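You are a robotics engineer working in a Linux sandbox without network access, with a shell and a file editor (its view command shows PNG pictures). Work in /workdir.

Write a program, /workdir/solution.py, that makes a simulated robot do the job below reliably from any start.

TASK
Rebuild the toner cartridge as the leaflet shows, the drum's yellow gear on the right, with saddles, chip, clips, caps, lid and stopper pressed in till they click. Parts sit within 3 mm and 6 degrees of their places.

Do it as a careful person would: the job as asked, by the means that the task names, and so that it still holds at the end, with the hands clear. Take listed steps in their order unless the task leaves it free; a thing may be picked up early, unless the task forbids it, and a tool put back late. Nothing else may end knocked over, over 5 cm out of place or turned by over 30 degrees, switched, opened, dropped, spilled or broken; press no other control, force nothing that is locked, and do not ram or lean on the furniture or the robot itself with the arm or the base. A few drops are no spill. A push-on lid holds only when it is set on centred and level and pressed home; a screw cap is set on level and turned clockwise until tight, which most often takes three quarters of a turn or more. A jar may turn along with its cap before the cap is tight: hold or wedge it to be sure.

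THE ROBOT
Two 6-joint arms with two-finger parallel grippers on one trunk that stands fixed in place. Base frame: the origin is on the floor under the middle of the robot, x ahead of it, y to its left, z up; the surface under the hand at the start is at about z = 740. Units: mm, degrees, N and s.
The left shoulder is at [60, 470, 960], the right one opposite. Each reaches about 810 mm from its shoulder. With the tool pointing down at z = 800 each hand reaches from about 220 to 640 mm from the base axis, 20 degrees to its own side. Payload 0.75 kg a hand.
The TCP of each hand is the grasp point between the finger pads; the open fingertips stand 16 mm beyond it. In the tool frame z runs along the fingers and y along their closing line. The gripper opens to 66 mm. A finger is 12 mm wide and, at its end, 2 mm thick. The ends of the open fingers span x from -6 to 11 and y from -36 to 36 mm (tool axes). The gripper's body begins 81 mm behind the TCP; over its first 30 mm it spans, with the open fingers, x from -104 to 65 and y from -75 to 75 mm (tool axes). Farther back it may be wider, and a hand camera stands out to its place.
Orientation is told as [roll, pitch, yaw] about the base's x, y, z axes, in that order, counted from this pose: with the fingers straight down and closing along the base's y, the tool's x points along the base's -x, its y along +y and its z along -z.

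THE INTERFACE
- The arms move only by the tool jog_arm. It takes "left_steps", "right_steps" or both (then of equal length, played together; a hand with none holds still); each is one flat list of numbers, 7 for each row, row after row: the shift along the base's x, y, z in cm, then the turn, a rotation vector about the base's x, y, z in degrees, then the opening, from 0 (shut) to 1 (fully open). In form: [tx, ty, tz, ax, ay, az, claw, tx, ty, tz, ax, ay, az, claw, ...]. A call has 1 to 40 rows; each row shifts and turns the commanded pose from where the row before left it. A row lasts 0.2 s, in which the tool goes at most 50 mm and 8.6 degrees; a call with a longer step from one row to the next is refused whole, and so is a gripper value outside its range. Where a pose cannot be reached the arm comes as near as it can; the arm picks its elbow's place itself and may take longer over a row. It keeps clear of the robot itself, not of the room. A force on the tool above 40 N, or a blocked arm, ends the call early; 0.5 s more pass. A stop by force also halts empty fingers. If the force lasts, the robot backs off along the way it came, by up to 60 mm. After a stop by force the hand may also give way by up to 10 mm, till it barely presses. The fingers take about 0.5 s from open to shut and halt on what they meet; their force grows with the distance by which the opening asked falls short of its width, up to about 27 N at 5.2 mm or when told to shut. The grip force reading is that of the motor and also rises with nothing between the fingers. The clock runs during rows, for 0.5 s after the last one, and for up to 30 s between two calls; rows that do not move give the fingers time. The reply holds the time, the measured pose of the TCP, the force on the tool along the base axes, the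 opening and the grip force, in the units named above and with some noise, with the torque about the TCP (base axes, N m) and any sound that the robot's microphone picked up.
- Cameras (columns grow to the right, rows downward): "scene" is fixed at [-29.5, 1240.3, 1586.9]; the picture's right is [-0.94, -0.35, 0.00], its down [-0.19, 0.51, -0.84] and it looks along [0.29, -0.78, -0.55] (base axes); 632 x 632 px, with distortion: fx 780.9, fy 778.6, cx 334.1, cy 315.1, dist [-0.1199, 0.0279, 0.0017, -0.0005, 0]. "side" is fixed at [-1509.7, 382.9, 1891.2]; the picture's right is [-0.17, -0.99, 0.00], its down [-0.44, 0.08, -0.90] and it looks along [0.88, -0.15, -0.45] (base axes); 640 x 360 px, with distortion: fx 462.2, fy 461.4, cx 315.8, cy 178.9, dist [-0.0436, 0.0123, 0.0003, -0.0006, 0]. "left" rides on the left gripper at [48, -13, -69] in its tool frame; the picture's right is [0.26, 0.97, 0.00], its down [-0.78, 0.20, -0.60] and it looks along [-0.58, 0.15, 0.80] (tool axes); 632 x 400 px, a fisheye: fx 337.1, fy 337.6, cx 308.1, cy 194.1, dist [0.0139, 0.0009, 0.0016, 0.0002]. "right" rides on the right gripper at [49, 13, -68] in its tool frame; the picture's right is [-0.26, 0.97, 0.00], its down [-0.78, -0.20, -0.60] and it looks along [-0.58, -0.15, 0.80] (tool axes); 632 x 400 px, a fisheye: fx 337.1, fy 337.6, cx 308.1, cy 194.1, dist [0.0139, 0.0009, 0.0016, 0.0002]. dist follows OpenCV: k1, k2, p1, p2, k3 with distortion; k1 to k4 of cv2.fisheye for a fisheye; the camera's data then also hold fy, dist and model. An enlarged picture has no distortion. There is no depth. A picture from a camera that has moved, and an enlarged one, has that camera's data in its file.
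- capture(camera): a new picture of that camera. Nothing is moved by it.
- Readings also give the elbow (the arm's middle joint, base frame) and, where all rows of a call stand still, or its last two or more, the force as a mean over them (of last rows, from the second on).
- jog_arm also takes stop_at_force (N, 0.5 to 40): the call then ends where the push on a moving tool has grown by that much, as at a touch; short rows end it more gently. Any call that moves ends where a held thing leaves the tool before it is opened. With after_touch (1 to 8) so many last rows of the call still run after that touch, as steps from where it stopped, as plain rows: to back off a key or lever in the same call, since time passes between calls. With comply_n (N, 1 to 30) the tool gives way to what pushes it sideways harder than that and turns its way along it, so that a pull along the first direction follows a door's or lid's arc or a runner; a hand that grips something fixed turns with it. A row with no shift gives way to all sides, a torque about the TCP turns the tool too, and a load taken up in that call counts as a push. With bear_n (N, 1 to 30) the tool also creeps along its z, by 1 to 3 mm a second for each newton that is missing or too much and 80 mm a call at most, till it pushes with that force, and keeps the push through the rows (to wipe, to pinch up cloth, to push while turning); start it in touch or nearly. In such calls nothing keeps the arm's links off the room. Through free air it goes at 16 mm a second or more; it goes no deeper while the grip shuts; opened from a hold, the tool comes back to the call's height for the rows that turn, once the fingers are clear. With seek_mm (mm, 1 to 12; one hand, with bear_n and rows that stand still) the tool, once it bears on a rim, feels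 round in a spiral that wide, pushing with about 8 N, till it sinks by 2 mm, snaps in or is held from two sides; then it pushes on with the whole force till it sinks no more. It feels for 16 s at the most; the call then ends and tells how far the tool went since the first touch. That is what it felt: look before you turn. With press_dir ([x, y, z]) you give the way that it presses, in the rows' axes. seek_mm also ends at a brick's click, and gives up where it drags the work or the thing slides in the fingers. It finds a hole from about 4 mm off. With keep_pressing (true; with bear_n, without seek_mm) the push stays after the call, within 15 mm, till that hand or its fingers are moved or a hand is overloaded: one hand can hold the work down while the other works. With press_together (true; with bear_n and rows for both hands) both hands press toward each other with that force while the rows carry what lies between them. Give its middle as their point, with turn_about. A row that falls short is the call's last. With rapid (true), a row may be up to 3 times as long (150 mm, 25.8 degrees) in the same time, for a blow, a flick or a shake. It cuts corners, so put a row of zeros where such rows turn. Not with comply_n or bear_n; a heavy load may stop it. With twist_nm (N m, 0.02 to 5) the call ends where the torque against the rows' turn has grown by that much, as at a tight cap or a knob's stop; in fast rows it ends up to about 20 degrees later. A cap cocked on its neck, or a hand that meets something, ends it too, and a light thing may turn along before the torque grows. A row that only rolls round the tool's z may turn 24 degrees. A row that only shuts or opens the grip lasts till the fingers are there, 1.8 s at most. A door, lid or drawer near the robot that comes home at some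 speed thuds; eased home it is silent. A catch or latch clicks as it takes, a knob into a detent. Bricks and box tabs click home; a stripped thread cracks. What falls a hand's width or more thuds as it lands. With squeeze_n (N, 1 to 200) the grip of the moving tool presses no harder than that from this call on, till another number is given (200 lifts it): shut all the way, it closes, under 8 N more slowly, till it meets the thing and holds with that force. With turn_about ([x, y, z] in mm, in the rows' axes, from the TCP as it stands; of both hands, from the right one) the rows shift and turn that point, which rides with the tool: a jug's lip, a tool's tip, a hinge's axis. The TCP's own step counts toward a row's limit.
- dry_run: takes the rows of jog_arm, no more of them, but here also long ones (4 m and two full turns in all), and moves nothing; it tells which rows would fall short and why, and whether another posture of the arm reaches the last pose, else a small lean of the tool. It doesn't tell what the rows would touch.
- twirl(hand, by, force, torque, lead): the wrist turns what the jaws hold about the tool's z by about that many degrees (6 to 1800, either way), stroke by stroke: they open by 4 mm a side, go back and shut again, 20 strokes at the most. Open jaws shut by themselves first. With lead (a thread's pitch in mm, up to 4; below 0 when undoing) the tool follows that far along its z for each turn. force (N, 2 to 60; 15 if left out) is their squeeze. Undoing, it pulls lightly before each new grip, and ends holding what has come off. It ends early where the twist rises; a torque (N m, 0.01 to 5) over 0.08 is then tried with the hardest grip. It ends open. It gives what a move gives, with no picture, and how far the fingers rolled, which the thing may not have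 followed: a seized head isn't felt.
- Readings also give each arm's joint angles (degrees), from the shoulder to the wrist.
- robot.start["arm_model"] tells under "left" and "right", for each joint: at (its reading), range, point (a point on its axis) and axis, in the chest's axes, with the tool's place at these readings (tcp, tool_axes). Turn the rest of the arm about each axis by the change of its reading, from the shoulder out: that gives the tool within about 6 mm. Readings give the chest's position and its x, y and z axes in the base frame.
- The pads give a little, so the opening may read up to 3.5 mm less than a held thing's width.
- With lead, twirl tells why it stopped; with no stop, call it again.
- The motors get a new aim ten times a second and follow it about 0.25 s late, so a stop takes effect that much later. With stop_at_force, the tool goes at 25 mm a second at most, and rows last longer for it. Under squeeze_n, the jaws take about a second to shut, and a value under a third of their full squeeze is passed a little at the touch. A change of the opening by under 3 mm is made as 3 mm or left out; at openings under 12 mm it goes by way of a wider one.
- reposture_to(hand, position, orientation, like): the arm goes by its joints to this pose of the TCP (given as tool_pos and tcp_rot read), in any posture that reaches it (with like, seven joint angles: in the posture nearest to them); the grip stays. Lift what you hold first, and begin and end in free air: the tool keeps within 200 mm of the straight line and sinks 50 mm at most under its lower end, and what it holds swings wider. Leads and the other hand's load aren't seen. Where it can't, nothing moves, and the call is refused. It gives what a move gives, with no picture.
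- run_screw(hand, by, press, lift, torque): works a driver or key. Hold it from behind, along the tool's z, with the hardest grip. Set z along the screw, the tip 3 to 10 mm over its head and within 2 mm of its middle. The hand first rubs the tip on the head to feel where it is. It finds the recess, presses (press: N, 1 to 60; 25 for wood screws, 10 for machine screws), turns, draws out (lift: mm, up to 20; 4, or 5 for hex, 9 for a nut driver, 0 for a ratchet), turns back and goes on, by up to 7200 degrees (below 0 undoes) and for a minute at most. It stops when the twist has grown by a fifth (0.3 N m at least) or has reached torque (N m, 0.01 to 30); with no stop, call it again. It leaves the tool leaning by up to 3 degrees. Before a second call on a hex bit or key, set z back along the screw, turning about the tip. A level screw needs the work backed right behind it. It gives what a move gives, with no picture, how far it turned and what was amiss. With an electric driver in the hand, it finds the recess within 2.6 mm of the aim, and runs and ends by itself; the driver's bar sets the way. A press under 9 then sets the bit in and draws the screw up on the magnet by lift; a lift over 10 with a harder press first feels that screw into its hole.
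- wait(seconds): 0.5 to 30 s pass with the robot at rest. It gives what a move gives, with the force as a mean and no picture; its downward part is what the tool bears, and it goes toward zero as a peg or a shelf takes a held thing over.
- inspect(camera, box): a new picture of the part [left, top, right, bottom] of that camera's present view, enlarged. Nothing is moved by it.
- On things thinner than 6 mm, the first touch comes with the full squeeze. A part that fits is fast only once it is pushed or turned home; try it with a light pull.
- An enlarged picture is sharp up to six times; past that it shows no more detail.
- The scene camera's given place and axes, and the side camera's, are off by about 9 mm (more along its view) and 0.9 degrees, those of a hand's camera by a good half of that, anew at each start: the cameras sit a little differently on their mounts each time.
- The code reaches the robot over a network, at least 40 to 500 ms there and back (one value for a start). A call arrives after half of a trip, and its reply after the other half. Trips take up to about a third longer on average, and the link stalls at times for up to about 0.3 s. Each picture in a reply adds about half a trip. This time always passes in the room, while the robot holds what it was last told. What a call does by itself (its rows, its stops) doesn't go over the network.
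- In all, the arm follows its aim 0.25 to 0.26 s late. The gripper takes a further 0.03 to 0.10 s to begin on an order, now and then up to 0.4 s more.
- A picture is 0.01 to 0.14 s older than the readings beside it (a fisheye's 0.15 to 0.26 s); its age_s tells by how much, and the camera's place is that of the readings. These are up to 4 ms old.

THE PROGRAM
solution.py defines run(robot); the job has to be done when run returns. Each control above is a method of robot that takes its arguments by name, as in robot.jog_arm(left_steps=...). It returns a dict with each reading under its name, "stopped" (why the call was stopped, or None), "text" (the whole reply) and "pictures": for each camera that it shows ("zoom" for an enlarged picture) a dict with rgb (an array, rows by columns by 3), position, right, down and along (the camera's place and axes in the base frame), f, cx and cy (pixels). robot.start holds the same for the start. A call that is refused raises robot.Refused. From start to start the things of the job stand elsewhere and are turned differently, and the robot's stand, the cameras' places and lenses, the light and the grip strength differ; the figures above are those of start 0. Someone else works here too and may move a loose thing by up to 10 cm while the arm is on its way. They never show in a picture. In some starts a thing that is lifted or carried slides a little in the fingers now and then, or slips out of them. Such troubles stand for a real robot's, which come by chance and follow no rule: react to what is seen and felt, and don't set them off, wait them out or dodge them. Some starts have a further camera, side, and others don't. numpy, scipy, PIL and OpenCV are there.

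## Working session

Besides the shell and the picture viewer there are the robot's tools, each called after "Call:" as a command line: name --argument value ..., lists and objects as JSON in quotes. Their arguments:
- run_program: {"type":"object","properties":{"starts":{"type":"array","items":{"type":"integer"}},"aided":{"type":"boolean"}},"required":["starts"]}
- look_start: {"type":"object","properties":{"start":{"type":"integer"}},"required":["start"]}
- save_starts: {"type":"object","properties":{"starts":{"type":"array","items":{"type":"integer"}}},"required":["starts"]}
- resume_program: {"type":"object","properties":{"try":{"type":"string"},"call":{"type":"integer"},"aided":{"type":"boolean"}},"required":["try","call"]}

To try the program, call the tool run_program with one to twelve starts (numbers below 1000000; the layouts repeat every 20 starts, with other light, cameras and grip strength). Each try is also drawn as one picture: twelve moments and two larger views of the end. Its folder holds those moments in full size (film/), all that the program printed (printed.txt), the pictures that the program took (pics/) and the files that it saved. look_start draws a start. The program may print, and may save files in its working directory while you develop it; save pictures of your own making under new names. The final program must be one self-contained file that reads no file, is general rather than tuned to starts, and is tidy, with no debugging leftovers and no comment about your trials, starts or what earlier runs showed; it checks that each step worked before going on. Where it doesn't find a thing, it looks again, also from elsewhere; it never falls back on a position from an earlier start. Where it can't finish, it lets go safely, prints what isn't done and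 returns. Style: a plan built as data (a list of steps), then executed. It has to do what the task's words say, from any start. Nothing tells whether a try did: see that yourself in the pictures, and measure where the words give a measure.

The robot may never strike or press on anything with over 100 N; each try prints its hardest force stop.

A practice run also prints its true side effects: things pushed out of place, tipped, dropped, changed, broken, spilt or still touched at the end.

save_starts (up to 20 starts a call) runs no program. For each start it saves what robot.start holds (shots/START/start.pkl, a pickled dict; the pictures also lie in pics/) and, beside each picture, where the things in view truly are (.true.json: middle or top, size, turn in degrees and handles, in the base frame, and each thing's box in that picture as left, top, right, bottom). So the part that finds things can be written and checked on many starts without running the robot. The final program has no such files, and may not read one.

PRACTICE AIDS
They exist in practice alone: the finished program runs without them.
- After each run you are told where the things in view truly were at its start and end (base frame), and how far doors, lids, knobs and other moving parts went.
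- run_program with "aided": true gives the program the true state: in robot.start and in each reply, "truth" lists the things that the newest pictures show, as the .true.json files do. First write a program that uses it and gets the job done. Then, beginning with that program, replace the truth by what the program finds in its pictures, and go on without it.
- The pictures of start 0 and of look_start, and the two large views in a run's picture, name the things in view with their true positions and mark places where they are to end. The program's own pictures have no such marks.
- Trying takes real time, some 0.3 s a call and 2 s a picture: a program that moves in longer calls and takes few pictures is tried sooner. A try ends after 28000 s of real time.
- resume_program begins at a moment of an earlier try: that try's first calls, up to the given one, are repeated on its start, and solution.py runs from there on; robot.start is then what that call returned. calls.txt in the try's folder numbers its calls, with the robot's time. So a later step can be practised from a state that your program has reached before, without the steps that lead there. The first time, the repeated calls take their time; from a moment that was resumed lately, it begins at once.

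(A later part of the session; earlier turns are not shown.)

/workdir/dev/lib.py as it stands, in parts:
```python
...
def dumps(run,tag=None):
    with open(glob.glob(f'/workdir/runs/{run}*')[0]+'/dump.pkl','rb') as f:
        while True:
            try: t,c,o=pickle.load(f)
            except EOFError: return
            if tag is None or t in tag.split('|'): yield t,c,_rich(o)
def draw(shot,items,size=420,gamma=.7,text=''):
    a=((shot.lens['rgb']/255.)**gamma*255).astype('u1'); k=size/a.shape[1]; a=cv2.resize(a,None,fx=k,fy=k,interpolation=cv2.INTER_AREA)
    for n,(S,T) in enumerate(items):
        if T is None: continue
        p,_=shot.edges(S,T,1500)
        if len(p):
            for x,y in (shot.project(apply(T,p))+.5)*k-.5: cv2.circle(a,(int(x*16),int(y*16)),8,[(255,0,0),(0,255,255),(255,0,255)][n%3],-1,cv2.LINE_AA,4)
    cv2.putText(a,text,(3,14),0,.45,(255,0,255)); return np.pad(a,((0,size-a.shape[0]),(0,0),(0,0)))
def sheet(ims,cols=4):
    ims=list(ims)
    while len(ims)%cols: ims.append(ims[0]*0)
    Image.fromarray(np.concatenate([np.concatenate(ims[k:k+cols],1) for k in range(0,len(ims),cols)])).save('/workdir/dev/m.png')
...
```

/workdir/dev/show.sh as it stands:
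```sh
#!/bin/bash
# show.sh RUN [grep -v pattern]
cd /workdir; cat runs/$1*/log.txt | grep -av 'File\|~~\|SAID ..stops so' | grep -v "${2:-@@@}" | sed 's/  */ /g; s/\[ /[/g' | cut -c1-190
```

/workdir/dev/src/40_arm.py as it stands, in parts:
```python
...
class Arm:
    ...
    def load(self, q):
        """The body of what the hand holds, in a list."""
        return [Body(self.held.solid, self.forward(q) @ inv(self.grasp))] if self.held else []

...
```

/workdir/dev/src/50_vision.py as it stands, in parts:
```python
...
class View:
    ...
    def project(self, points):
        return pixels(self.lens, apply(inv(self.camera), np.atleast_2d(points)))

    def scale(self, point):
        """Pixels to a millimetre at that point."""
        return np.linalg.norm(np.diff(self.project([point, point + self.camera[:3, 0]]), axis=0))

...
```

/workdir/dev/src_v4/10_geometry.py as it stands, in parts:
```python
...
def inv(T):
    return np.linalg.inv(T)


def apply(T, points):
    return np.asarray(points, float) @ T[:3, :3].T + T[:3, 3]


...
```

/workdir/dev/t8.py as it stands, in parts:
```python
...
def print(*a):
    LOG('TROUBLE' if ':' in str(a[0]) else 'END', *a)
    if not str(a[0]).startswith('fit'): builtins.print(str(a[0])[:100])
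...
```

```bash
cd /workdir; cat dev/lib.py; cat dev/tr.sh; cat dev/sh.sh; cat dev/plansim.py; ls runs/043_start57 | head -30; dev/tr.sh 043
```

```text
import glob as _g, os as _o
for _f in sorted(_g.glob('/workdir/dev/src/*.py')): exec(compile(open(_f).read(),_f,'exec'))
import json,pickle,glob,time,sys
from PIL import Image, ImageDraw
np.set_printoptions(precision=2,suppress=True,linewidth=170)
def LOG(*a): print(*[round(float(x),2) if isinstance(x,(float,np.floating)) else x for x in a])
def survey_shots(run): return [Shot(l,c,[Body(FINGER,p,m) for p,m in sc]) for l,c,sc in pickle.load(open(f'/workdir/runs/{run}/survey.pkl','rb'))]
def truth(start): return json.load(open(f'/workdir/shots/{start%20}/pics/000_scene.true.json'))['things']
def mosaic(shots,h=742,res=2.0):
    g=np.mgrid[850:150:-res,700:-700:-res]; P=np.c_[g.reshape(2,-1).T,np.full(g[0].size,h)]; acc=0;W=1e-9
    for s in shots:
        w=(s.sees(P)*(300/np.linalg.norm(P-s.eye,axis=1))**16).reshape(g[0].shape)[...,None]
        acc=acc+w*cv2.remap(s.lens['rgb'],s.project(P).reshape(*g[0].shape,2).astype('f4'),None,1); W=W+w
    return (acc/W).astype('u1')
def DUMP(*a): pass
@cache
def solid_named(n):
    if isinstance(n,str): return KINDS[n].solid if n in KINDS else globals()[n]
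    P=KINDS['shell'].solid.pieces
    for p in leaflet():
        if len(P)<n: P=P+[q._replace(a=apply(p.seat,q.a),b=apply(p.seat,q.b)) for q in p.solid.pieces]
    return Solid(P,1.5)
def _rich(o):
    if isinstance(o,dict) and o.get('shot'):
        return Shot({k:(cv2.imdecode(v,1) if k=='rgb' else v) for k,v in o['lens'].items()},o['camera'],[Body(solid_named(n),p,m) for n,p,m in o['screens']])
    return [_rich(x) for x in o] if isinstance(o,list) else o
def dumps(run,tag=None):
    with open(glob.glob(f'/workdir/runs/{run}*')[0]+'/dump.pkl','rb') as f:
        while True:
            try: t,c,o=pickle.load(f)
            except EOFError: return
            if tag is None or t in tag.split('|'): yield t,c,_rich(o)
def draw(shot,items,size=420,gamma=.7,text=''):
    a=((shot.lens['rgb']/255.)**gamma*255).astype('u1'); k=size/a.shape[1]; a=cv2.resize(a,None,fx=k,fy=k,interpolation=cv2.INTER_AREA)
    for n,(S,T) in enumerate(items):
        if T is None: continue
        p,_=shot.edges(S,T,1500)
        if len(p):
            for x,y in (shot.project(apply(T,p))+.5)*k-.5: cv2.circle(a,(int(x*16),int(y*16)),8,[(255,0,0),(0,255,255),(255,0,255)][n%3],-1,cv2.LINE_AA,4)
    cv2.putText(a,text,(3,14),0,.45,(255,0,255)); return np.pad(a,((0,size-a.shape[0]),(0,0),(0,0)))
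def sheet(ims,cols=4):
    ims=list(ims)
    while len(ims)%cols: ims.append(ims[0]*0)
    Image.fromarray(np.concatenate([np.concatenate(ims[k:k+cols],1) for k in range(0,len(ims),cols)])).save('/workdir/dev/m.png')
NAME={'cartridge shell':'shell','toner auger':'auger','imaging drum':'drum','drum wiper':'wiper','drum cover':'cover','white roller saddle':'white saddle','blue roller saddle':'blue saddle','wiper clip':'clip','bearing cap':'cap','counter chip':'chip','hopper lid':'lid','hopper stopper':'stopper'}
def sub(f,a,b):
    f=glob.glob('/workdir/dev/src/'+f+'*')[0]; s=open(f).read(); assert s.count(a)==1,(f,a,s.count(a)); open(f,'w').write(s.replace(a,b))
def surveys():
    for d in sorted(glob.glob('/workdir/runs/*')):
        run=d.split('/')[-1]; st=int(run.split('start')[1])
        if _o.path.exists(d+'/survey.pkl'): yield run,st,survey_shots(run)
        elif _o.path.exists(d+'/dump.pkl') and (run[:3] in('021','023') or run>'035'):
            x=next(dumps(run,'survey'),None)
            if x: yield run,st,x[2]
def true_rest(t):
    k=KINDS[NAME.get(t['name'],t['name'])]; c=t['centre']
    rest=k.rests[0] if k.long or t['tilt']==0 and k.name in('clip','stopper') or t['tilt']==90 else k.rests[1]
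    return k,(shift(0,0,16)@rest if k.rolls and c[2]>760 else rest)
def restore(run,call):
    """offline rig at a saved state; arms follow perfectly and record their paths"""
    g=globals(); keep={k:g[k] for k in('LOG','DUMP')}; exec(open('/workdir/dev/devlog.py').read(),g); g.update(keep)
    class R: start={}
    r,step=RESTORE(Hands,R(),open(glob.glob(f'/workdir/runs/{run}*')[0]+'/state%04d.pkl'%call,'rb').read()); r.paths=[]
    def follow(a,path,hold=False,trust=1): r.paths.append((a,[a.angles]+list(path))); a.reading=path[-1]-a.offset
    for a in r.arms: a.follow=partial(follow,a)
    return r
def clearance(bodies,obst):
    return min(float(o.solid.depth(apply(inv(o.pose)@b.pose,b.solid.probes)).min()) for b in bodies for o in obst)
#!/bin/bash
for d in /workdir/runs/$1*; do echo "${d##*_start} $(grep -a 'TROUBLE\|CRASH\|pushed home' $d/log.txt | sed 's/TROUBLE //; s/fit the //; s/  */ /g' | cut -c1-${W:-80} | uniq -f1 | tr '\n' '|')"; done
#!/bin/bash
# sh.sh RUN LO HI
cd /workdir; dev/show.sh $1 'matches\|fits\|solved\|calib\|workplace' | awk -F'[][]' -v a=$2 -v b=$3 '$2>=a && $2<=b' | cut -c1-${W:-150}
exec(open('/workdir/dev/lib.py').read())
class Fake: pass
def world(st):
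    rb=Fake(); rb.start=pickle.load(open(f'/workdir/shots/{st%20}/start.pkl','rb'))
    r=Hands(rb,leaflet()); r.edge={16:196,0:246,7:248,10:244,11:244,14:298,18:292,2:250,1:200,3:294}.get(st) or min(295,min(t['centre'][0] for t in truth(st))-15); 
    for a in r.arms: a.reading=a.solve(r.parking(a))
    rng=np.random.default_rng(st)
    for t in truth(st):
        n=NAME.get(t['name'],t['name']); k=KINDS[n]; c=np.array(t['centre'])
        rest=k.rests[0] if k.long or t['tilt']==0 and n in('clip','stopper') or t['tilt']==90 else k.rests[1]
        if k.rolls and c[2]>760: rest=shift(0,0,16)@rest
        P=shift(c[0],c[1],0)@turn(Z*t['yaw'])@rest
        if n=='shell': r.shell.pose=P
        else: next(p for p in r.parts if p.name==n and p.pose is None).pose=P
        if n=='auger': r.rack.pose=shift(c[0]+26*np.cos(np.radians(t['yaw']+90)),c[1]+26*np.sin(np.radians(t['yaw']+90)),TABLE)@turn(Z*t['yaw'])
    x=max(r.shell.middle[0]+105,660); y=r.shell.middle[1]; r.background=[Body(Solid([prism(1,y-200,y+200,[(x-10,TABLE),(900,TABLE),(900,990),(x+40,990)])],200),np.eye(4))]
    return r
if __name__=='__main__':
  for st in map(int,sys.argv[1:]):
    r=world(st); t0=time.time(); W=r.place=r.workplace(); print('==',st,r.edge,r.shell.pose[:3,3],W[:3,3])
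    try:
        for p in r.parts:
            if touches([p.body],r.track(W),8): p.pose=r.next_transfer(p,False).end
        print('drag',cheapest_chain(Stand(r.arms,r.shell.kind,r.shell.pose,r.obstacles([r.shell])),[],Stand(r.arms,r.shell.kind,W,r.obstacles([r.shell])),True)[0]); r.shell.pose=W
        for p in r.parts:
            for _ in range(4):
                t=r.next_transfer(p); p.pose=t.end
                if t.final: r.mark(p,True); break
    except Trouble as e: print('TROUBLE',e)
    print('time',time.time()-t0)
calls.txt
dump.pkl
film
film.png
log.txt
pics
printed.txt
solution.py
state0071.pkl
state0144.pkl
state0296.pkl
state0350.pkl
state0399.pkl
state0437.pkl
state0473.pkl
state0510.pkl
state0549.pkl
state0587.pkl
state0649.pkl
state0685.pkl
state0796.pkl
state0849.pkl
state0913.pkl
state0948.pkl
state0988.pkl
state0992.pkl
56 [154] chip: the blue saddle is not where it was|
57 [740] cap: the left arm was stopped: stopped in row 3 (left hand): the force on |[869] clip: the clip sits askew in the fingers|
58 [290] white saddle: no grasp takes the white saddle from where it lies to its pl|[323] Not done: white saddle, fit the blue saddle, fit the charge roller, fit th|
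59 [380] white saddle: the white saddle sits askew in the fingers|
60 
61 [245] chip: the shell is not where it was|[289] chip: the shell is nowhere to be seen|
62 [542] auger: the auger sits askew in the fingers|
63 [292] chip: the shell is not where it was|[931] cover: no grasp takes the cover from where it lies to its place|[965] Not done: cover, draw the hands back.|
64 [381] chip: the clip is nowhere to be seen|[1017] wiper: the shell is not where it was|[1254] cover: the shell is not where it was|
65 
```

```bash
cd /workdir; grep -n "chip" runs/043_start57/printed.txt | head -40; tail -50 runs/043_start57/printed.txt | cut -c1-250
```

```text
The cartridge is rebuilt.
```

```bash
cd /workdir; W=170 dev/sh.sh 043_start57 140 300; ls runs/043_start57/film; ls runs/043_start57/pics | tail -5
```

```text
[140] recognise cap 1.07 0.31 [281.8 10.39 746.4 ] [1. 0. 0.] -57
[140] candidate clip 0.94 [407.5 17.5 746.95]
[142] recognise clip 1.25 0.25 [406.05 16.47 747.35] [0. 0. 1.] -1
[142] candidate clip 0.87 [410. -47.5 746.95]
[144] recognise clip 1.28 0.29 [408.73 -47.97 747.35] [0. 0. 1.] -1
[144] STATE 2
[144] STEP 2 fit the chip
[147] find shell 0.63 [0.42 -0.04 0.07 0.11 -0.04 0.02]
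[147] plan chip 2.11 L(398,71,up2)0°w20=0.0 L(278,149,up2)0°w20=0.1 L(278,149,up2)0°w20=0.2 L(330,109,up2)0°w20=0.4
[152] last look chip 1.11 [1.41 1.67 -0.31 0.06 -0.12 1.39]
[152] take chip left 32 [1.35 1.69 -0.31 0.06 -0.12 1.39]
[155] approach 3 0.75
[156] close in 0.54 [0.62 -0.84 0.54]
[157] gripped 18.9 20 [0.88 -1.36 0.33 -0.05 0.01 0.02]
[159] in hand chip 1.0 [-0.28 0.3 -0.1 -0.18 -1.49 -0.21] 18.9 True
[162] in hand chip 0.99 [-0.02 0.04 0.02 -0.18 0.01 -0.12] 18.9 True
[163] approach 1 0.89
[164] close in 0.85 [-0.37 1.17 0.85]
[167] plan blue saddle 6.48 L(357,68,up0)0°w14=0.1 L(398,247,up0)0°w14=0.3 L(398,247,up0)45°w14=1.9 L(372,-68,up2)45°w14=2.7
[169] last look blue saddle 1.34 [0.32 0.7 -0.72 0.04 0.02 -0.22]
[169] take blue saddle left 26 [0.34 0.67 -0.72 0.04 0.02 -0.22]
[170] approach 1 0.32
[171] close in -1.08 [-0.46 1.01 -1.08]
[172] gripped 13.1 14 [-0.25 0.78 -1.38 0.05 -0.03 -0.26]
[174] in hand blue saddle 1.0 [0.17 0.26 -0.43 0.11 0.38 0.13] 13.1 True
[178] in hand blue saddle 0.95 [0.04 -0.02 -0.04 0.07 -0.04 -0. ] 13.1 True
[179] approach 1 0.9
[180] close in -0.74 [0.19 1.02 -0.74]
[183] plan stopper 1.93 R(325,-77,up2)0°w16=0.1 R(308,-30,up2)0°w16=0.1 R(308,-30,up2)7°w16=0.2 R(438,-45,up2)7°w16=0.1
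[188] last look stopper 1.29 [-0.22 -0.28 1.1 -0.01 0.03 2.43]
[188] take stopper right 28 [-0.23 -0.15 1.1 -0.01 0.03 2.43]
[190] approach 2 0.81
[191] close in -1.89 [-0.73 -1.28 -1.89]
[192] gripped 14.4 16 [-0.62 -1.32 -2.1 -0.33 -0.02 -0.34]
[194] in hand stopper 0.85 [0.01 -0.06 -0.13 -0.16 -0.11 -0.15] 14.4 True
[196] in hand stopper 0.84 [0.01 0. -0.04 0.08 -0.01 -0.14] 14.4 True
[197] approach 1 2.74
[200] close in 2.31 [1.21 2.86 2.31]
[203] plan clip 2.07 L(406,16,up2)7°w13=0.1 L(293,225,up2)7°w13=0.2 L(293,225,up2)0°w13=0.2 L(351,152,up2)0°w13=0.1
[208] last look clip 1.3 [0.17 0.22 0.3 0.07 0.01 -4.59]
[208] take clip left 25 [0.53 0.17 0.31 0.07 0.01 -4.59]
[209] approach 1 0.7
[210] close in 0.28 [-0.53 0.66 0.2 ]
[211] gripped 12.2 13 [-1.41 -0.91 -0.13 -0.05 0.21 -0.14]
[213] in hand clip 0.97 [0.69 -0.07 0.3 -0.12 -1.32 -0.04] 12.2 True
[216] in hand clip 0.92 [-0.04 -0.03 0.13 -0.19 -0.53 -0.05] 12.2 True
[217] approach 1 0.6
[220] close in 2.15 [0.91 0.58 2.15]
[223] plan clip 1.92 R(408,-47,up2)0°w13=0.1 R(278,-105,up2)0°w13=0.2 R(278,-105,up2)0°w13=0.2 R(351,-72,up2)0°w13=0.1
[227] last look clip 1.32 [-0.02 0.64 1.17 -0.04 -0.04 -6.33]
[227] take clip right 25 [-0.05 0.33 1.17 -0.04 -0.04 -6.33]
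[228] approach 1 0.73
[229] close in 0.99 [-0.26 0.26 0.99]
[230] gripped 11.8 13 [-0.39 0.25 0.9 0.01 -0.13 -0.11]
[232] in hand clip 0.87 [-0.27 -0.03 0.55 -0.01 -0.91 -0.01] 11.8 True
[235] in hand clip 0.79 [-0.19 -0.09 0.43 0.05 0.06 -0.03] 11.8 True
[236] approach 1 1.21
[239] close in 1.59 [-0.9 0.46 1.59]
[247] last look shell 1.22 [-0.53 0.4 0.41 0.08 -0.1 0.05]
[247] take shell left 14.7 [-0.57 0.31 0.31 0.08 -0.1 0.05]
[248] approach 1 0.81
[250] close in -1.54 [0.36 -0.04 -1.54]
[251] gripped 2.6 2.7 [0.49 0.08 -2.26 0.05 -0.29 -0.06]
[257] find shell 0.66 [0.08 -1.19 0.31 0.48 -0.36 -0.07]
[257] plan chip 0.4 L(277,151,up2)0°w20=0.1 L(332,109,up2)0°w20=0.4
[259] last look chip 1.11 [-0.5 0.1 -0.31 -0.05 -0.13 -0.11]
[259] take chip left 32 [-0.57 0.13 -0.3 -0.05 -0.13 -0.11]
[262] approach 3 0.08
[263] close in -0.06 [0.99 -0.76 -0.06]
[264] gripped 18.9 20 [0.37 -0.69 0.27 -0.17 0.01 -0.04]
[266] in hand chip 0.99 [0.06 0.37 -0.14 0.09 -0.78 -0.21] 18.9 True
[269] shell [0.32 0.85 -0.28 0.04 0.01 -0.06]
[269] in hand chip 0.91 [0.21 -0.13 -0.44 -0.01 0.2 -0.02] 18.9 True
[269] joint 0.77 0.94 [0.53 0.73 -0.29 0.14 -0.02 -0.08]
[273] observer True
[276] shell [-0.07 -0.07 -0.24 0.02 -0.03 0.12] [1.44 1.62 -0.1 -0.02 0.03 0.14]
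[276] in hand chip 0.94 [-0.29 0.22 0.75 -0.02 0.04 -0.07] 18.9 True
[276] joint 0.74 0.94 [-0.05 -0.05 -0.12 0.07 -0.04 0.07]
[283] approach 7 0.66
[284] down (0, 0) [0.99 1.12 6.83 0.99 1.12 6.83]
[285] press 4 [-0.08 -0.02 -0.5 ] [1.1 -0.8 5.1] 18.9
[286] press 8 [-0.29 0.31 -2.5 ] [-1.6 2. 8.3] 18.9
[287] SAID ['heard: snap']
[287] press 12 [-0.01 0.41 -6.33] [2.8 -2.3 9.4] 18.9
[287] pressed True [0.6 1.11 0.49 0.6 1.11 0.49]
[294] find shell 0.62 [-0.97 0.07 0.15 0.02 -0.17 -0.04]
[296] recognise blue saddle 1.31 0.32 [398.58 241.87 746. ] [1. 0. -0.] -38
[296] STATE 3
[296] STEP 3 fit the white saddle
[296] plan white saddle 6.93 L(311,170,up0)0°w14=0.1 L(335,278,up0)0°w14=0.2 L(335,278,up0)52°w14=2.6 L(373,148,up2)38°w14=2.6
00_0s.png
01_76s.png
02_170s.png
03_291s.png
04_483s.png
05_750s.png
06_1031s.png
07_1350s.png
08_1673s.png
09_2060s.png
10_2533s.png
11_3123s.png
995_zoom.png
998_zoom.json
998_zoom.png
999_zoom.json
999_zoom.png
```

View /workdir/runs/043_start57/film.png

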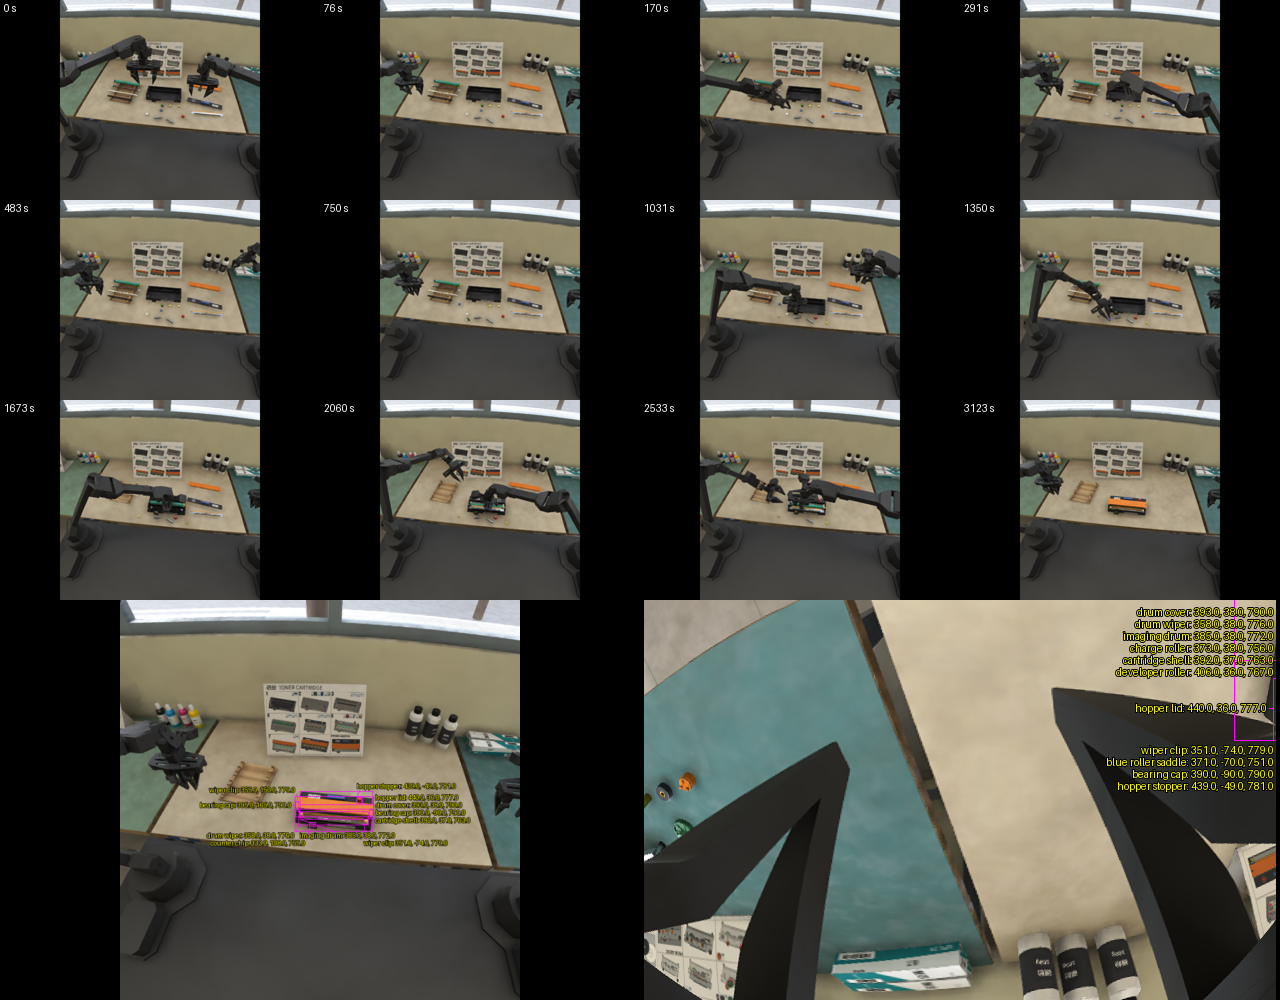

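```bash
cd /workdir; export OMP_NUM_THREADS=1 OPENBLAS_NUM_THREADS=1; grep -a "recognise chip" runs/043_start57/log.txt; cat > dev/t_l.py <<'E'
exec(open('/workdir/dev/lib.py').read())
ims=[]
for t,c,o in dumps('043_start57','recognise|hand'):
    if c>300: break
    for n,shot,a,b in ([o] if t=='recognise' else o):
        if n=='chip': ims.append(draw(shot,[],text=f'{t} {c}',size=330))
sheet(ims[:16],4)
E
python3 dev/t_l.py; python3 - <<'E'
import json
for t in json.load(open('/workdir/shots/17/pics/000_scene.true.json'))['things']:
    if 'chip' in t['name'] or 'shell' in t['name']: print(t)
E
```

```text
[127]   recognise chip 0.99 0.04 [400.76  72.14 751.  ] [-0.  0.  1.] -82
[130]   recognise chip 1.25 0.07 [398.49  71.03 750.98] [-0. -0.  1.] -84
{'name': 'cartridge shell', 'centre': [498.0, 72.0, 763.0], 'size': [264.0, 135.0, 47.0], 'yaw': -90.0, 'tilt': 0, 'foot_top_z': [740.0, 787.0], 'box': [280, 273, 383, 321]}
{'name': 'counter chip', 'centre': [398.0, 73.0, 751.0], 'size': [20.0, 8.0, 22.0], 'yaw': -82.0, 'tilt': 0, 'foot_top_z': [740.0, 762.0], 'box': [323, 326, 331, 334]}
```

View /workdir/dev/m.png

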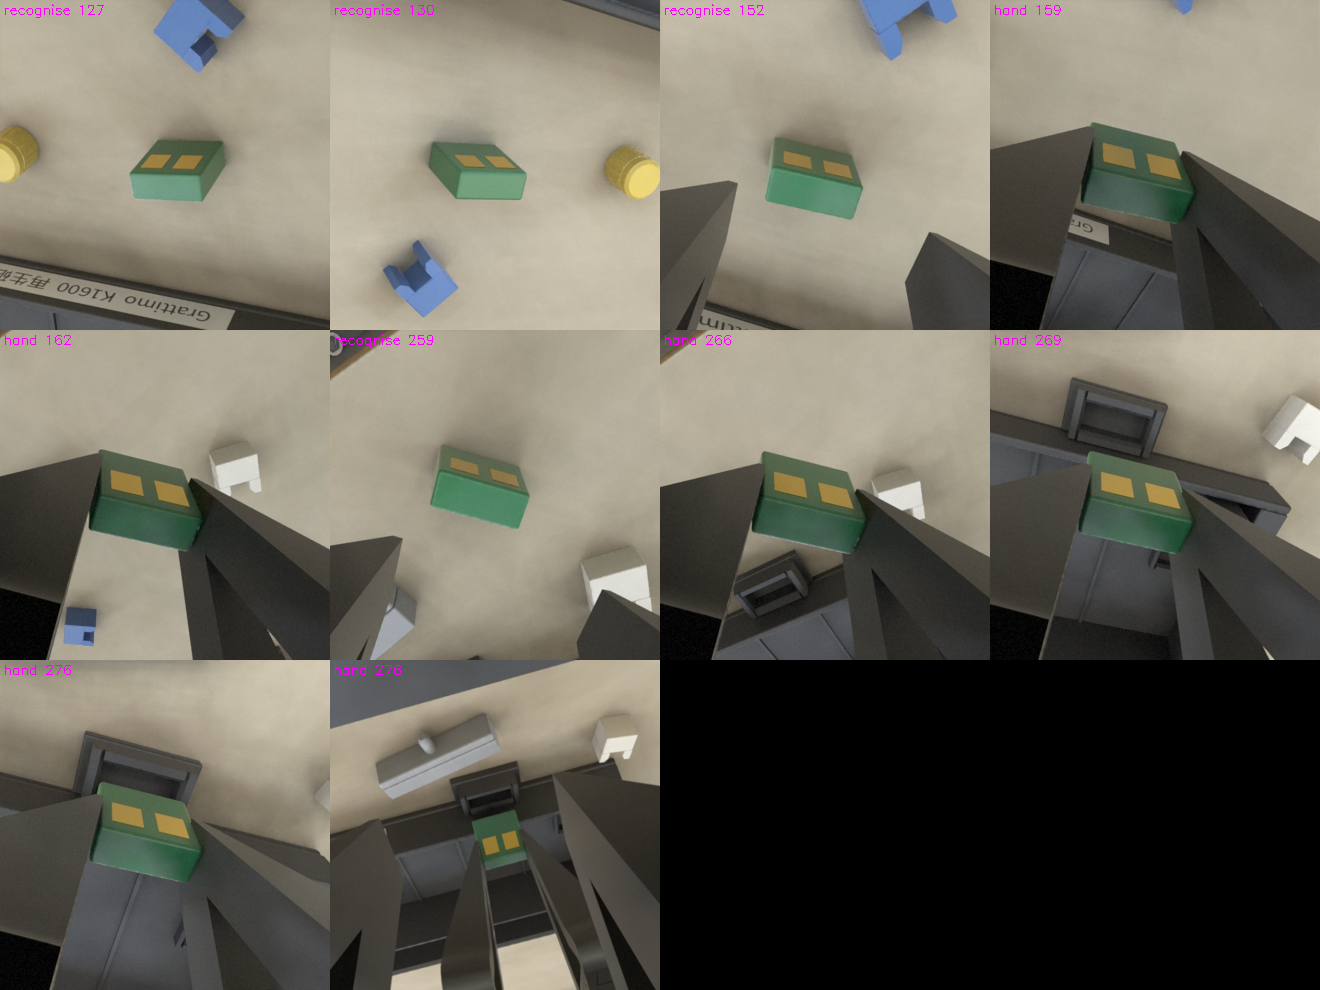

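```bash
cd /workdir; export OMP_NUM_THREADS=1 OPENBLAS_NUM_THREADS=1; python3 - <<'E'
import json,glob,re
for st in range(20):
    for t in json.load(open(f'/workdir/shots/{st}/pics/000_scene.true.json'))['things']:
        if 'chip' in t['name']:
            rec=[]
            for d in glob.glob('/workdir/runs/04[23]*'):
                if int(d.split('start')[1])%20==st:
                    rec+=[l.strip()[-45:] for l in open(d+'/log.txt',errors='ignore') if 'recognise chip' in l][:1]
            print(st,t['yaw'],t['tilt'],rec)
E
cat > dev/t_l.py <<'E'
exec(open('/workdir/dev/lib.py').read())
ims=[]
for run in ['043_start%d'%s for s in (56,57,58,59,60,61,62,63,64)]+['042_start%d'%s for s in (46,50,52)]:
    last=None
    for t,c,o in dumps(run,'hand'):
        if o[0][0]=='chip': last=o[-1][1],c
        if c>600: break
    ims.append(draw(last[0],[],text=f'{run} {last[1]}',size=330))
sheet(ims[:16],4)
E
python3 dev/t_l.py
```

```text
0 63.0 90 ['.16 [408.7  144.2  744.07] [ 0. -1. -0.] -116']
1 129.0 90 ['0.16 [361.89  77.6  744.08] [ 0. -1. -0.] -51']
2 68.0 90 ['.08 [401.36 -80.23 744.18] [-0. -1.  0.] -111']
3 -97.0 0 ['0.03 [385.38  32.1  751.  ] [-0. -0.  1.] -98']
4 -129.0 90 [' 0.14 [369.11 -13.95 744.17] [-0. -1.  0.] 51']
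5 -174.0 90 []
6 -65.0 0 ['0.07 [ 405.23 -147.06  751.  ] [0. 0. 1.] 116']
7 94.0 90 ['0.07 [391.47 134.68 744.08] [-0. -1.  0.] -87']
8 132.0 90 ['0.13 [383.54 -86.6  744.17] [-0. -1.  0.] -48']
9 175.0 90 []
10 -135.0 90 [' 0.09 [364.26  25.67 744.18] [ 0. -1.  0.] 46']
11 110.0 90 []
12 137.0 90 ['0.27 [306.24 -91.5  744.18] [ 0. -1. -0.] -43']
13 166.0 90 ['0.19 [393.    33.07 744.07] [-0. -1.  0.] -14']
14 -77.0 0 ['08 0.01 [400.32 -28.8  751.  ] [0. 0. 1.] -80']
15 -5.0 90 ['0.08 [391.22  33.69 744.08] [ 0. -1.  0.] 175']
16 178.0 90 [' 0.18 [258.57 -15.5  744.18] [-0. -1. -0.] -2']
17 -82.0 0 ['0.04 [400.76  72.14 751.  ] [-0.  0.  1.] -82']
18 52.0 90 ['.09 [439.28 -82.35 744.17] [ 0. -1.  0.] -128']
19 -18.0 90 ['0.25 [333.68  73.72 744.08] [-0. -1.  0.] 162']
```

View /workdir/dev/m.png

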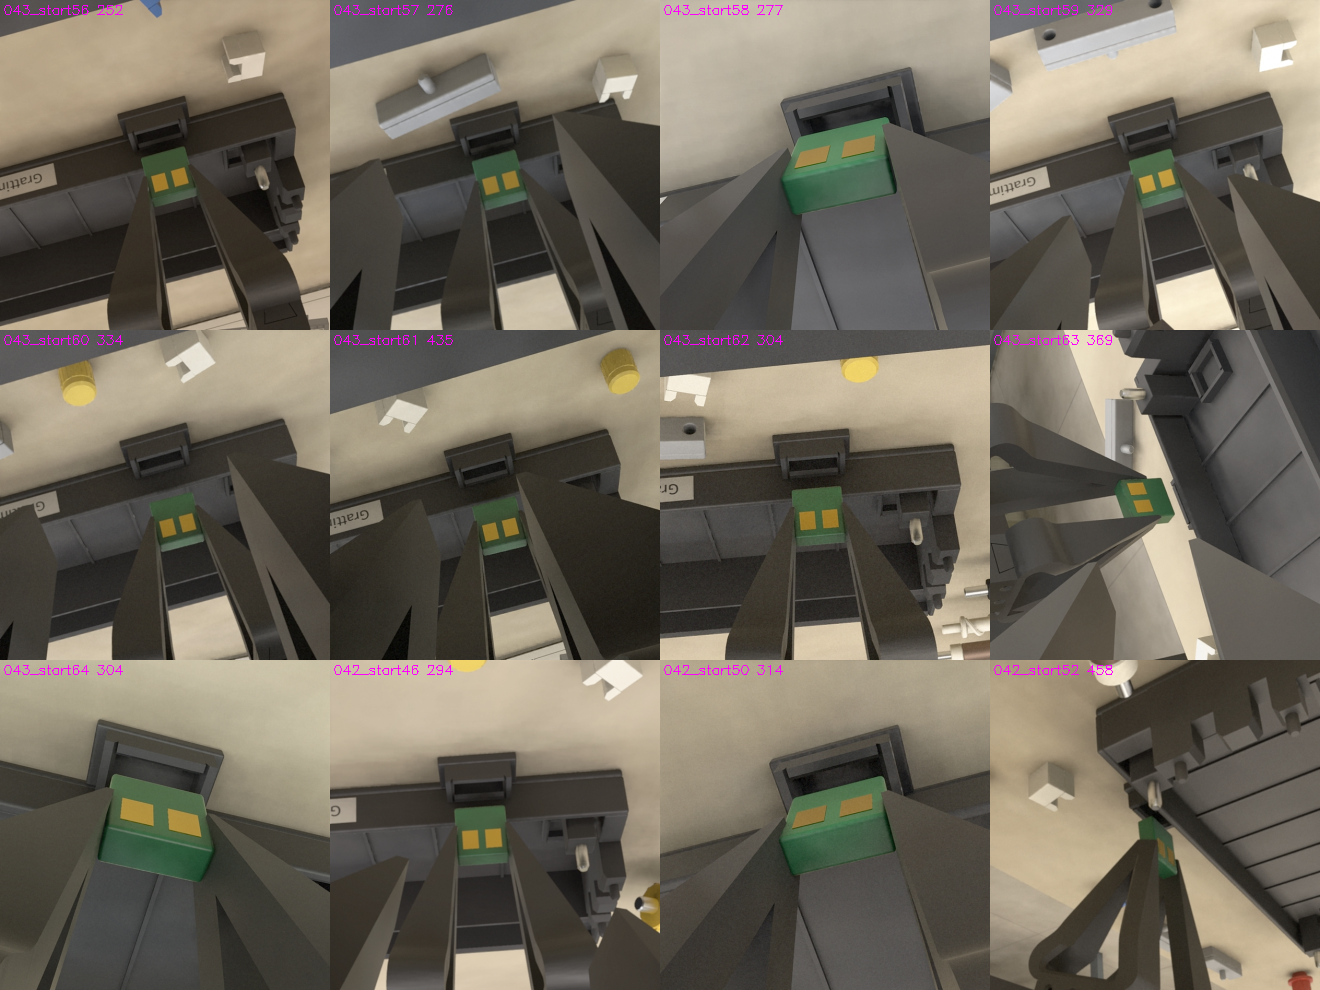

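```bash
cd /workdir; export OMP_NUM_THREADS=1 OPENBLAS_NUM_THREADS=1; cat > dev/t_l.py <<'E'
exec(open('/workdir/dev/lib.py').read())
ims=[]
for run in ['043_start57','043_start60','043_start62']:
    got=[]
    for t,c,o in dumps(run,'shell'):
        if c<340: continue
        if c>620: break
        for n,shot,a,b in o:
            eye=apply(inv(b),shot.eye); p=apply(b,(-69.85,-65,20))
            uv=shot.project(p)[0]
            if eye[1]>-20 and (uv>40).all() and (uv<shot.size-40).all():
                r=int(shot.scale(p)*25); u,v=uv.astype(int)
                crop=np.pad(shot.lens['rgb'],((r,r),(r,r),(0,0)))[v:v+2*r,u:u+2*r]
                got.append(cv2.resize(crop,(260,260),interpolation=cv2.INTER_CUBIC))
    ims+=got[:5]+[np.zeros((260,260,3),'u1')]*(5-len(got[:5]))
sheet(ims,5)
E
python3 dev/t_l.py
```

```text
(no output)
```

View /workdir/dev/m.png

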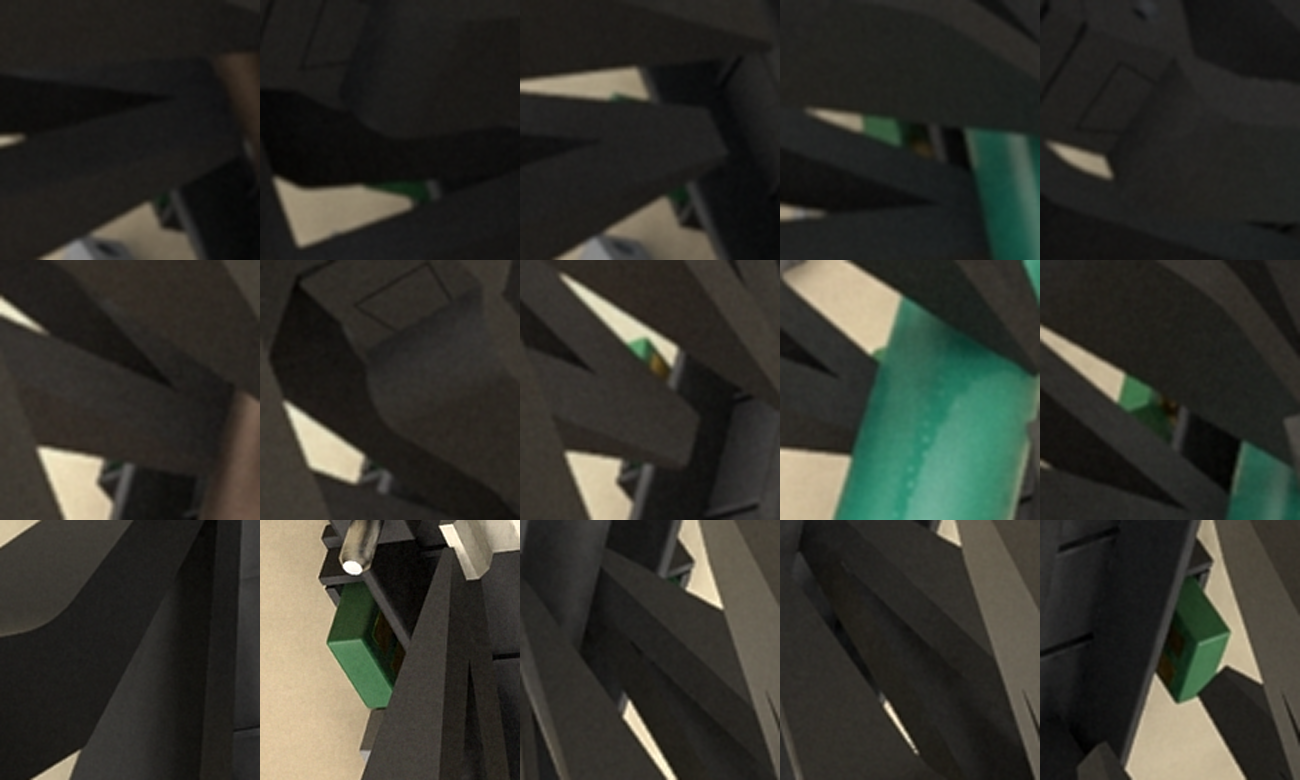

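```bash
cd /workdir; export OMP_NUM_THREADS=1 OPENBLAS_NUM_THREADS=1; dmesg 2>&1 | tail -3; cat /sys/fs/cgroup/memory.events 2>/dev/null; cat /sys/fs/cgroup/memory.max 2>/dev/null; ls runs/043_start58/*.pkl runs/043_start63/*.pkl; W=170 dev/sh.sh 043_start58 140 330; grep -a "workplace\|background\|edge" runs/043_start58/log.txt
```

```text
bash: line 290: dmesg: command not found
runs/043_start58/dump.pkl
runs/043_start58/state0074.pkl
runs/043_start58/state0141.pkl
runs/043_start58/state0290.pkl
runs/043_start58/state0323.pkl
runs/043_start63/dump.pkl
runs/043_start63/state0075.pkl
runs/043_start63/state0149.pkl
runs/043_start63/state0382.pkl
runs/043_start63/state0438.pkl
runs/043_start63/state0476.pkl
runs/043_start63/state0518.pkl
runs/043_start63/state0561.pkl
runs/043_start63/state0604.pkl
runs/043_start63/state0651.pkl
runs/043_start63/state0689.pkl
runs/043_start63/state0731.pkl
runs/043_start63/state0765.pkl
runs/043_start63/state0816.pkl
runs/043_start63/state0867.pkl
runs/043_start63/state0902.pkl
runs/043_start63/state0931.pkl
runs/043_start63/state0965.pkl
[141] recognise clip 1.33 0.29 [427.25 -135.66 747.35] [-0. -0. 1.] 1
[141] STATE 2
[141] STEP 2 fit the chip
[145] find shell 0.72 [0.24 -0.39 0.05 0.32 0.23 0.07]
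[145] plan chip 7.47 R(430,-75,up1)37°w20=2.5 R(397,-225,up2)53°w20=2.4 R(397,-225,up2)7°w20=0.4 R(489,-69,up2)7°w20=0.7
[147] last look chip 1.3 [-0.78 -0.91 -0.95 -0.02 -0.08 0.41]
[147] take chip right 32 [-0.67 -0.74 -0.91 -0.02 -0.08 0.41]
[154] approach 7 1.3
[156] close in -0.86 [-1.02 0.87 -0.06]
[157] gripped 18.8 20 [-1.36 1.08 -0.26 0.13 -0.02 0.16]
[159] in hand chip 0.81 [-0.12 -0.39 0.83 -0.77 2.92 0.17] 18.8 True
[162] in hand chip 0.79 [-0.11 -0.02 0.19 -0.25 0.69 -0.16] 18.8 True
[163] approach 1 1.16
[164] close in 0.81 [-0.19 -1.19 0.81]
[167] plan blue saddle 7.4 L(461,118,up0)8°w14=0.1 L(316,-24,up0)7°w14=0.3 R(316,-24,up0)45°w14=2.0 R(447,108,up2)45°w14=3.5
[172] last look blue saddle 1.38 [-0.75 0.8 0.27 0.02 -0.03 0.42]
[172] take blue saddle left 26 [-0.84 0.84 0.28 0.02 -0.03 0.42]
[173] approach 1 0.86
[174] close in 0.32 [-0.71 -0.1 0.27]
[175] gripped 13.1 14 [0.18 1.12 -0.21 0.25 0.14 0.13]
[177] in hand blue saddle 0.91 [-1.29 0.2 -0.04 0.2 0.87 -0.3 ] 13.1 True
[180] in hand blue saddle 0.94 [-0.02 0.04 0.14 -0.1 -1.41 -0.08] 13.1 True
[181] approach 1 1.46
[182] close in 0.83 [0.36 -0.88 0.83]
[185] plan cap 5.24 L(362,71,up0)0°w52=0.1 L(331,45,up0)0°w52=0.2 R(331,45,up0)38°w52=1.3 R(428,-127,up2)52°w52=2.3
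[187] last look cap 1.05 [-0.25 0.17 -0.07 -0.02 -0.03 -0.14]
[187] take cap left 64 [-0.26 0.18 -0.07 -0.02 -0.03 -0.14]
[188] approach 1 0.57
[189] close in -1.14 [-0.31 1.77 -1.14]
[190] gripped 51.5 52 [0.19 0.39 -1.27 -0.01 0.03 0.15]
[192] in hand cap 0.77 [-1.28 0.29 -0.35 0.09 -1.03 -0.04] 51.5 True
[194] in hand cap 0.82 [0.09 0. -0.13 -0.04 -0.32 -0.01] 51.5 True
[195] approach 1 1.6
[196] close in -0.39 [0.17 -0.35 -0.39]
[199] plan cap 5.31 L(377,10,up0)0°w52=0.2 L(357,176,up0)0°w52=0.2 L(357,176,up0)38°w52=1.2 L(428,127,up2)52°w52=2.3
[201] last look cap 1.05 [0.29 -0.25 -0.2 -0.01 0.03 -0.05]
[201] take cap left 64 [0.29 -0.25 -0.2 -0.01 0.03 -0.05]
[203] approach 2 0.18
[204] close in 0.84 [-0.23 -0.05 0.84]
[205] gripped 51.5 52 [-0.37 0.1 0.66 -0.2 -0.12 -0.16]
[207] in hand cap 0.9 [0.05 0.16 -0.41 0.13 -0.82 -0.2 ] 51.5 True
[210] in hand cap 0.89 [-0.01 0.08 0.04 -0.02 0.36 0.04] 51.5 True
[211] approach 1 1.91
[214] close in 1.55 [-0.36 0.01 1.55]
[217] plan clip 5.17 R(427,-135,up2)38°w13=1.1 R(322,180,up2)38°w13=2.3 L(322,180,up2)0°w13=0.3 L(468,112,up2)0°w13=0.1
[222] last look clip 1.14 [-0.64 1.24 0.07 -0.01 0.01 0.38]
[222] take clip right 25 [-0.67 1.22 0.07 -0.01 0.01 0.38]
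[226] approach 4 0.71
[228] close in 0.06 [1.65 0.5 0.4 ]
[229] gripped 12.0 13 [1.63 0.31 0.19 -0.08 -0.01 0.27]
[231] in hand clip 0.96 [-1.51 -0.41 2.86 0.15 -0.89 -0.08] 12.0 True
[235] in hand clip 0.9 [0.12 -0.04 -0.06 0.03 0. -0.01] 12.0 True
[236] approach 1 1.65
[239] close in 1.57 [0.3 -0.01 1.57]
[247] last look shell 1.12 [-0.03 1.85 0.15 0.05 -0.01 0.03]
[247] take shell left 15 [-0.05 1.8 0.16 0.05 -0.01 0.03]
[250] approach 3 1.02
[251] close in -0.43 [-1.13 0.6 -0.92]
[252] gripped 2.7 3 [-1.05 0.08 -0.91 0.04 -0. 0.32]
[259] find shell 0.71 [-1.03 -1.06 0.21 0.27 0.19 0.13]
[259] plan chip 0.93 R(396,-226,up2)7°w20=0.3 R(490,-70,up2)7°w20=0.7
[264] last look chip 1.13 [-0.23 1.36 0.04 0.03 0.01 -0.49]
[264] take chip right 32 [-0.25 1.33 0.04 0.03 0.01 -0.49]
[265] approach 1 0.43
[266] close in -1.52 [0.66 -0.43 -1.62]
[267] gripped 18.8 20 [0.08 -0.63 -2.33 0.15 0.25 0.24]
[269] in hand chip 0.98 [-0.26 -0.04 -0.7 -0.1 -0.92 0.05] 18.8 True
[274] shell [0.18 -1.4 0.6 0.22 -0.04 -0.03]
[274] in hand chip 0.97 [0.06 0.06 -0.13 -0.09 0.07 -0.15] 18.8 True
[274] joint 0.73 0.94 [-0.02 -1.53 0.54 0.33 -0.03 -0.14]
[275] observer False
[277] shell [0.2 0.05 -0.25 -0.13 0.09 0.14]
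[277] in hand chip 1.0 [-0.13 -0.04 0.24 0.01 -0.06 -0.01] 18.8 True
[277] joint 0.75 0.92 [0.19 0.03 -0.18 -0.16 0.12 0.13]
[278] approach 1 0.49
[279] down (0, 0) [-0.16 -0.31 7.27 -0.16 -0.31 7.27]
[280] press 4 [-0.12 0.11 -1.3 ] [3.2 4.2 6.2] 18.8
[281] press 8 [-0.26 -0.1 -3.03] [2.3 3.8 8.9] 18.8
[282] SAID ['heard: snap']
[282] press 12 [-1.42 -1.53 -7.32] [-4.5 -3.3 12. ] 18.8
[282] pressed True [-1.71 1.12 -0.05 -1.71 1.12 -0.05]
[288] find shell 0.69 [0.29 -0.06 0.47 0.17 -0.05 -0.47]
[290] recognise cap 0.96 0.12 [322.21 44.89 746. ] [1. 0. -0.] -96
[290] STATE 3
[290] STEP 3 fit the white saddle
[290] TROUBLE fit the white saddle: no grasp takes the white saddle from where it lies to its place
[293] STEP 3 fit the white saddle
[295] find shell 0.68 [0.57 0.72 0.93 0.27 -0.18 0.06]
[295] TROUBLE fit the white saddle: no grasp takes the white saddle from where it lies to its place
[297] STEP 3 fit the white saddle
[299] find shell 0.69 [-0.43 -0.31 0.8 0.29 -0.08 -0.06]
[299] TROUBLE fit the white saddle: no grasp takes the white saddle from where it lies to its place
[301] STEP 3 fit the white saddle
[303] find shell 0.68 [0.06 -0.32 0.63 0.27 -0.14 -0. ]
[303] TROUBLE fit the white saddle: no grasp takes the white saddle from where it lies to its place
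[305] STEP 3 fit the white saddle
[307] find shell 0.68 [-0.21 -0.11 0.66 0.22 0.02 0.01]
[307] TROUBLE fit the white saddle: no grasp takes the white saddle from where it lies to its place
[309] STEP 3 fit the white saddle
[311] find shell 0.69 [0. 0.08 0.78 0.17 -0.05 -0.06]
[311] TROUBLE fit the white saddle: no grasp takes the white saddle from where it lies to its place
[313] STEP 3 fit the white saddle
[315] find shell 0.69 [0.21 0.14 0.79 0.24 -0.09 0.03]
[315] TROUBLE fit the white saddle: no grasp takes the white saddle from where it lies to its place
[317] STEP 3 fit the white saddle
[319] find shell 0.69 [-0.29 0.05 0.64 0.25 -0.08 0.02]
[319] TROUBLE fit the white saddle: no grasp takes the white saddle from where it lies to its place
[321] STEP 17 draw the hands back
[323] STATE 18
[323] TROUBLE Not done: fit the white saddle, fit the blue saddle, fit the charge roller, fit the developer roller, fit the drum, fit the auger, fit the lid, fit the wipe
[323] cpu 83.03
[110] edge 294.0 rack [479.82 309.67 750.01] 0.45
[125] background {-320: 770, -260: 770, -200: 750, -140: 730, -80: 730, -20: 710, 40: 710}
[145] workplace [564.91 -13.31 740.  ] [420.   0. 740.]
[290] workplace [421.06  -4.   740.  ] [421.06  -4.   740.  ]
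[295] workplace [421.63  -3.28 740.  ] [421.63  -3.28 740.  ]
[299] workplace [421.2   -3.59 740.  ] [421.2   -3.59 740.  ]
[303] workplace [421.26  -3.91 740.  ] [421.26  -3.91 740.  ]
[307] workplace [421.05  -4.02 740.  ] [421.05  -4.02 740.  ]
[311] workplace [421.05  -3.94 740.  ] [421.05  -3.94 740.  ]
[315] workplace [421.27  -3.8  740.  ] [421.27  -3.8  740.  ]
[319] workplace [420.98  -3.75 740.  ] [420.98  -3.75 740.  ]
```

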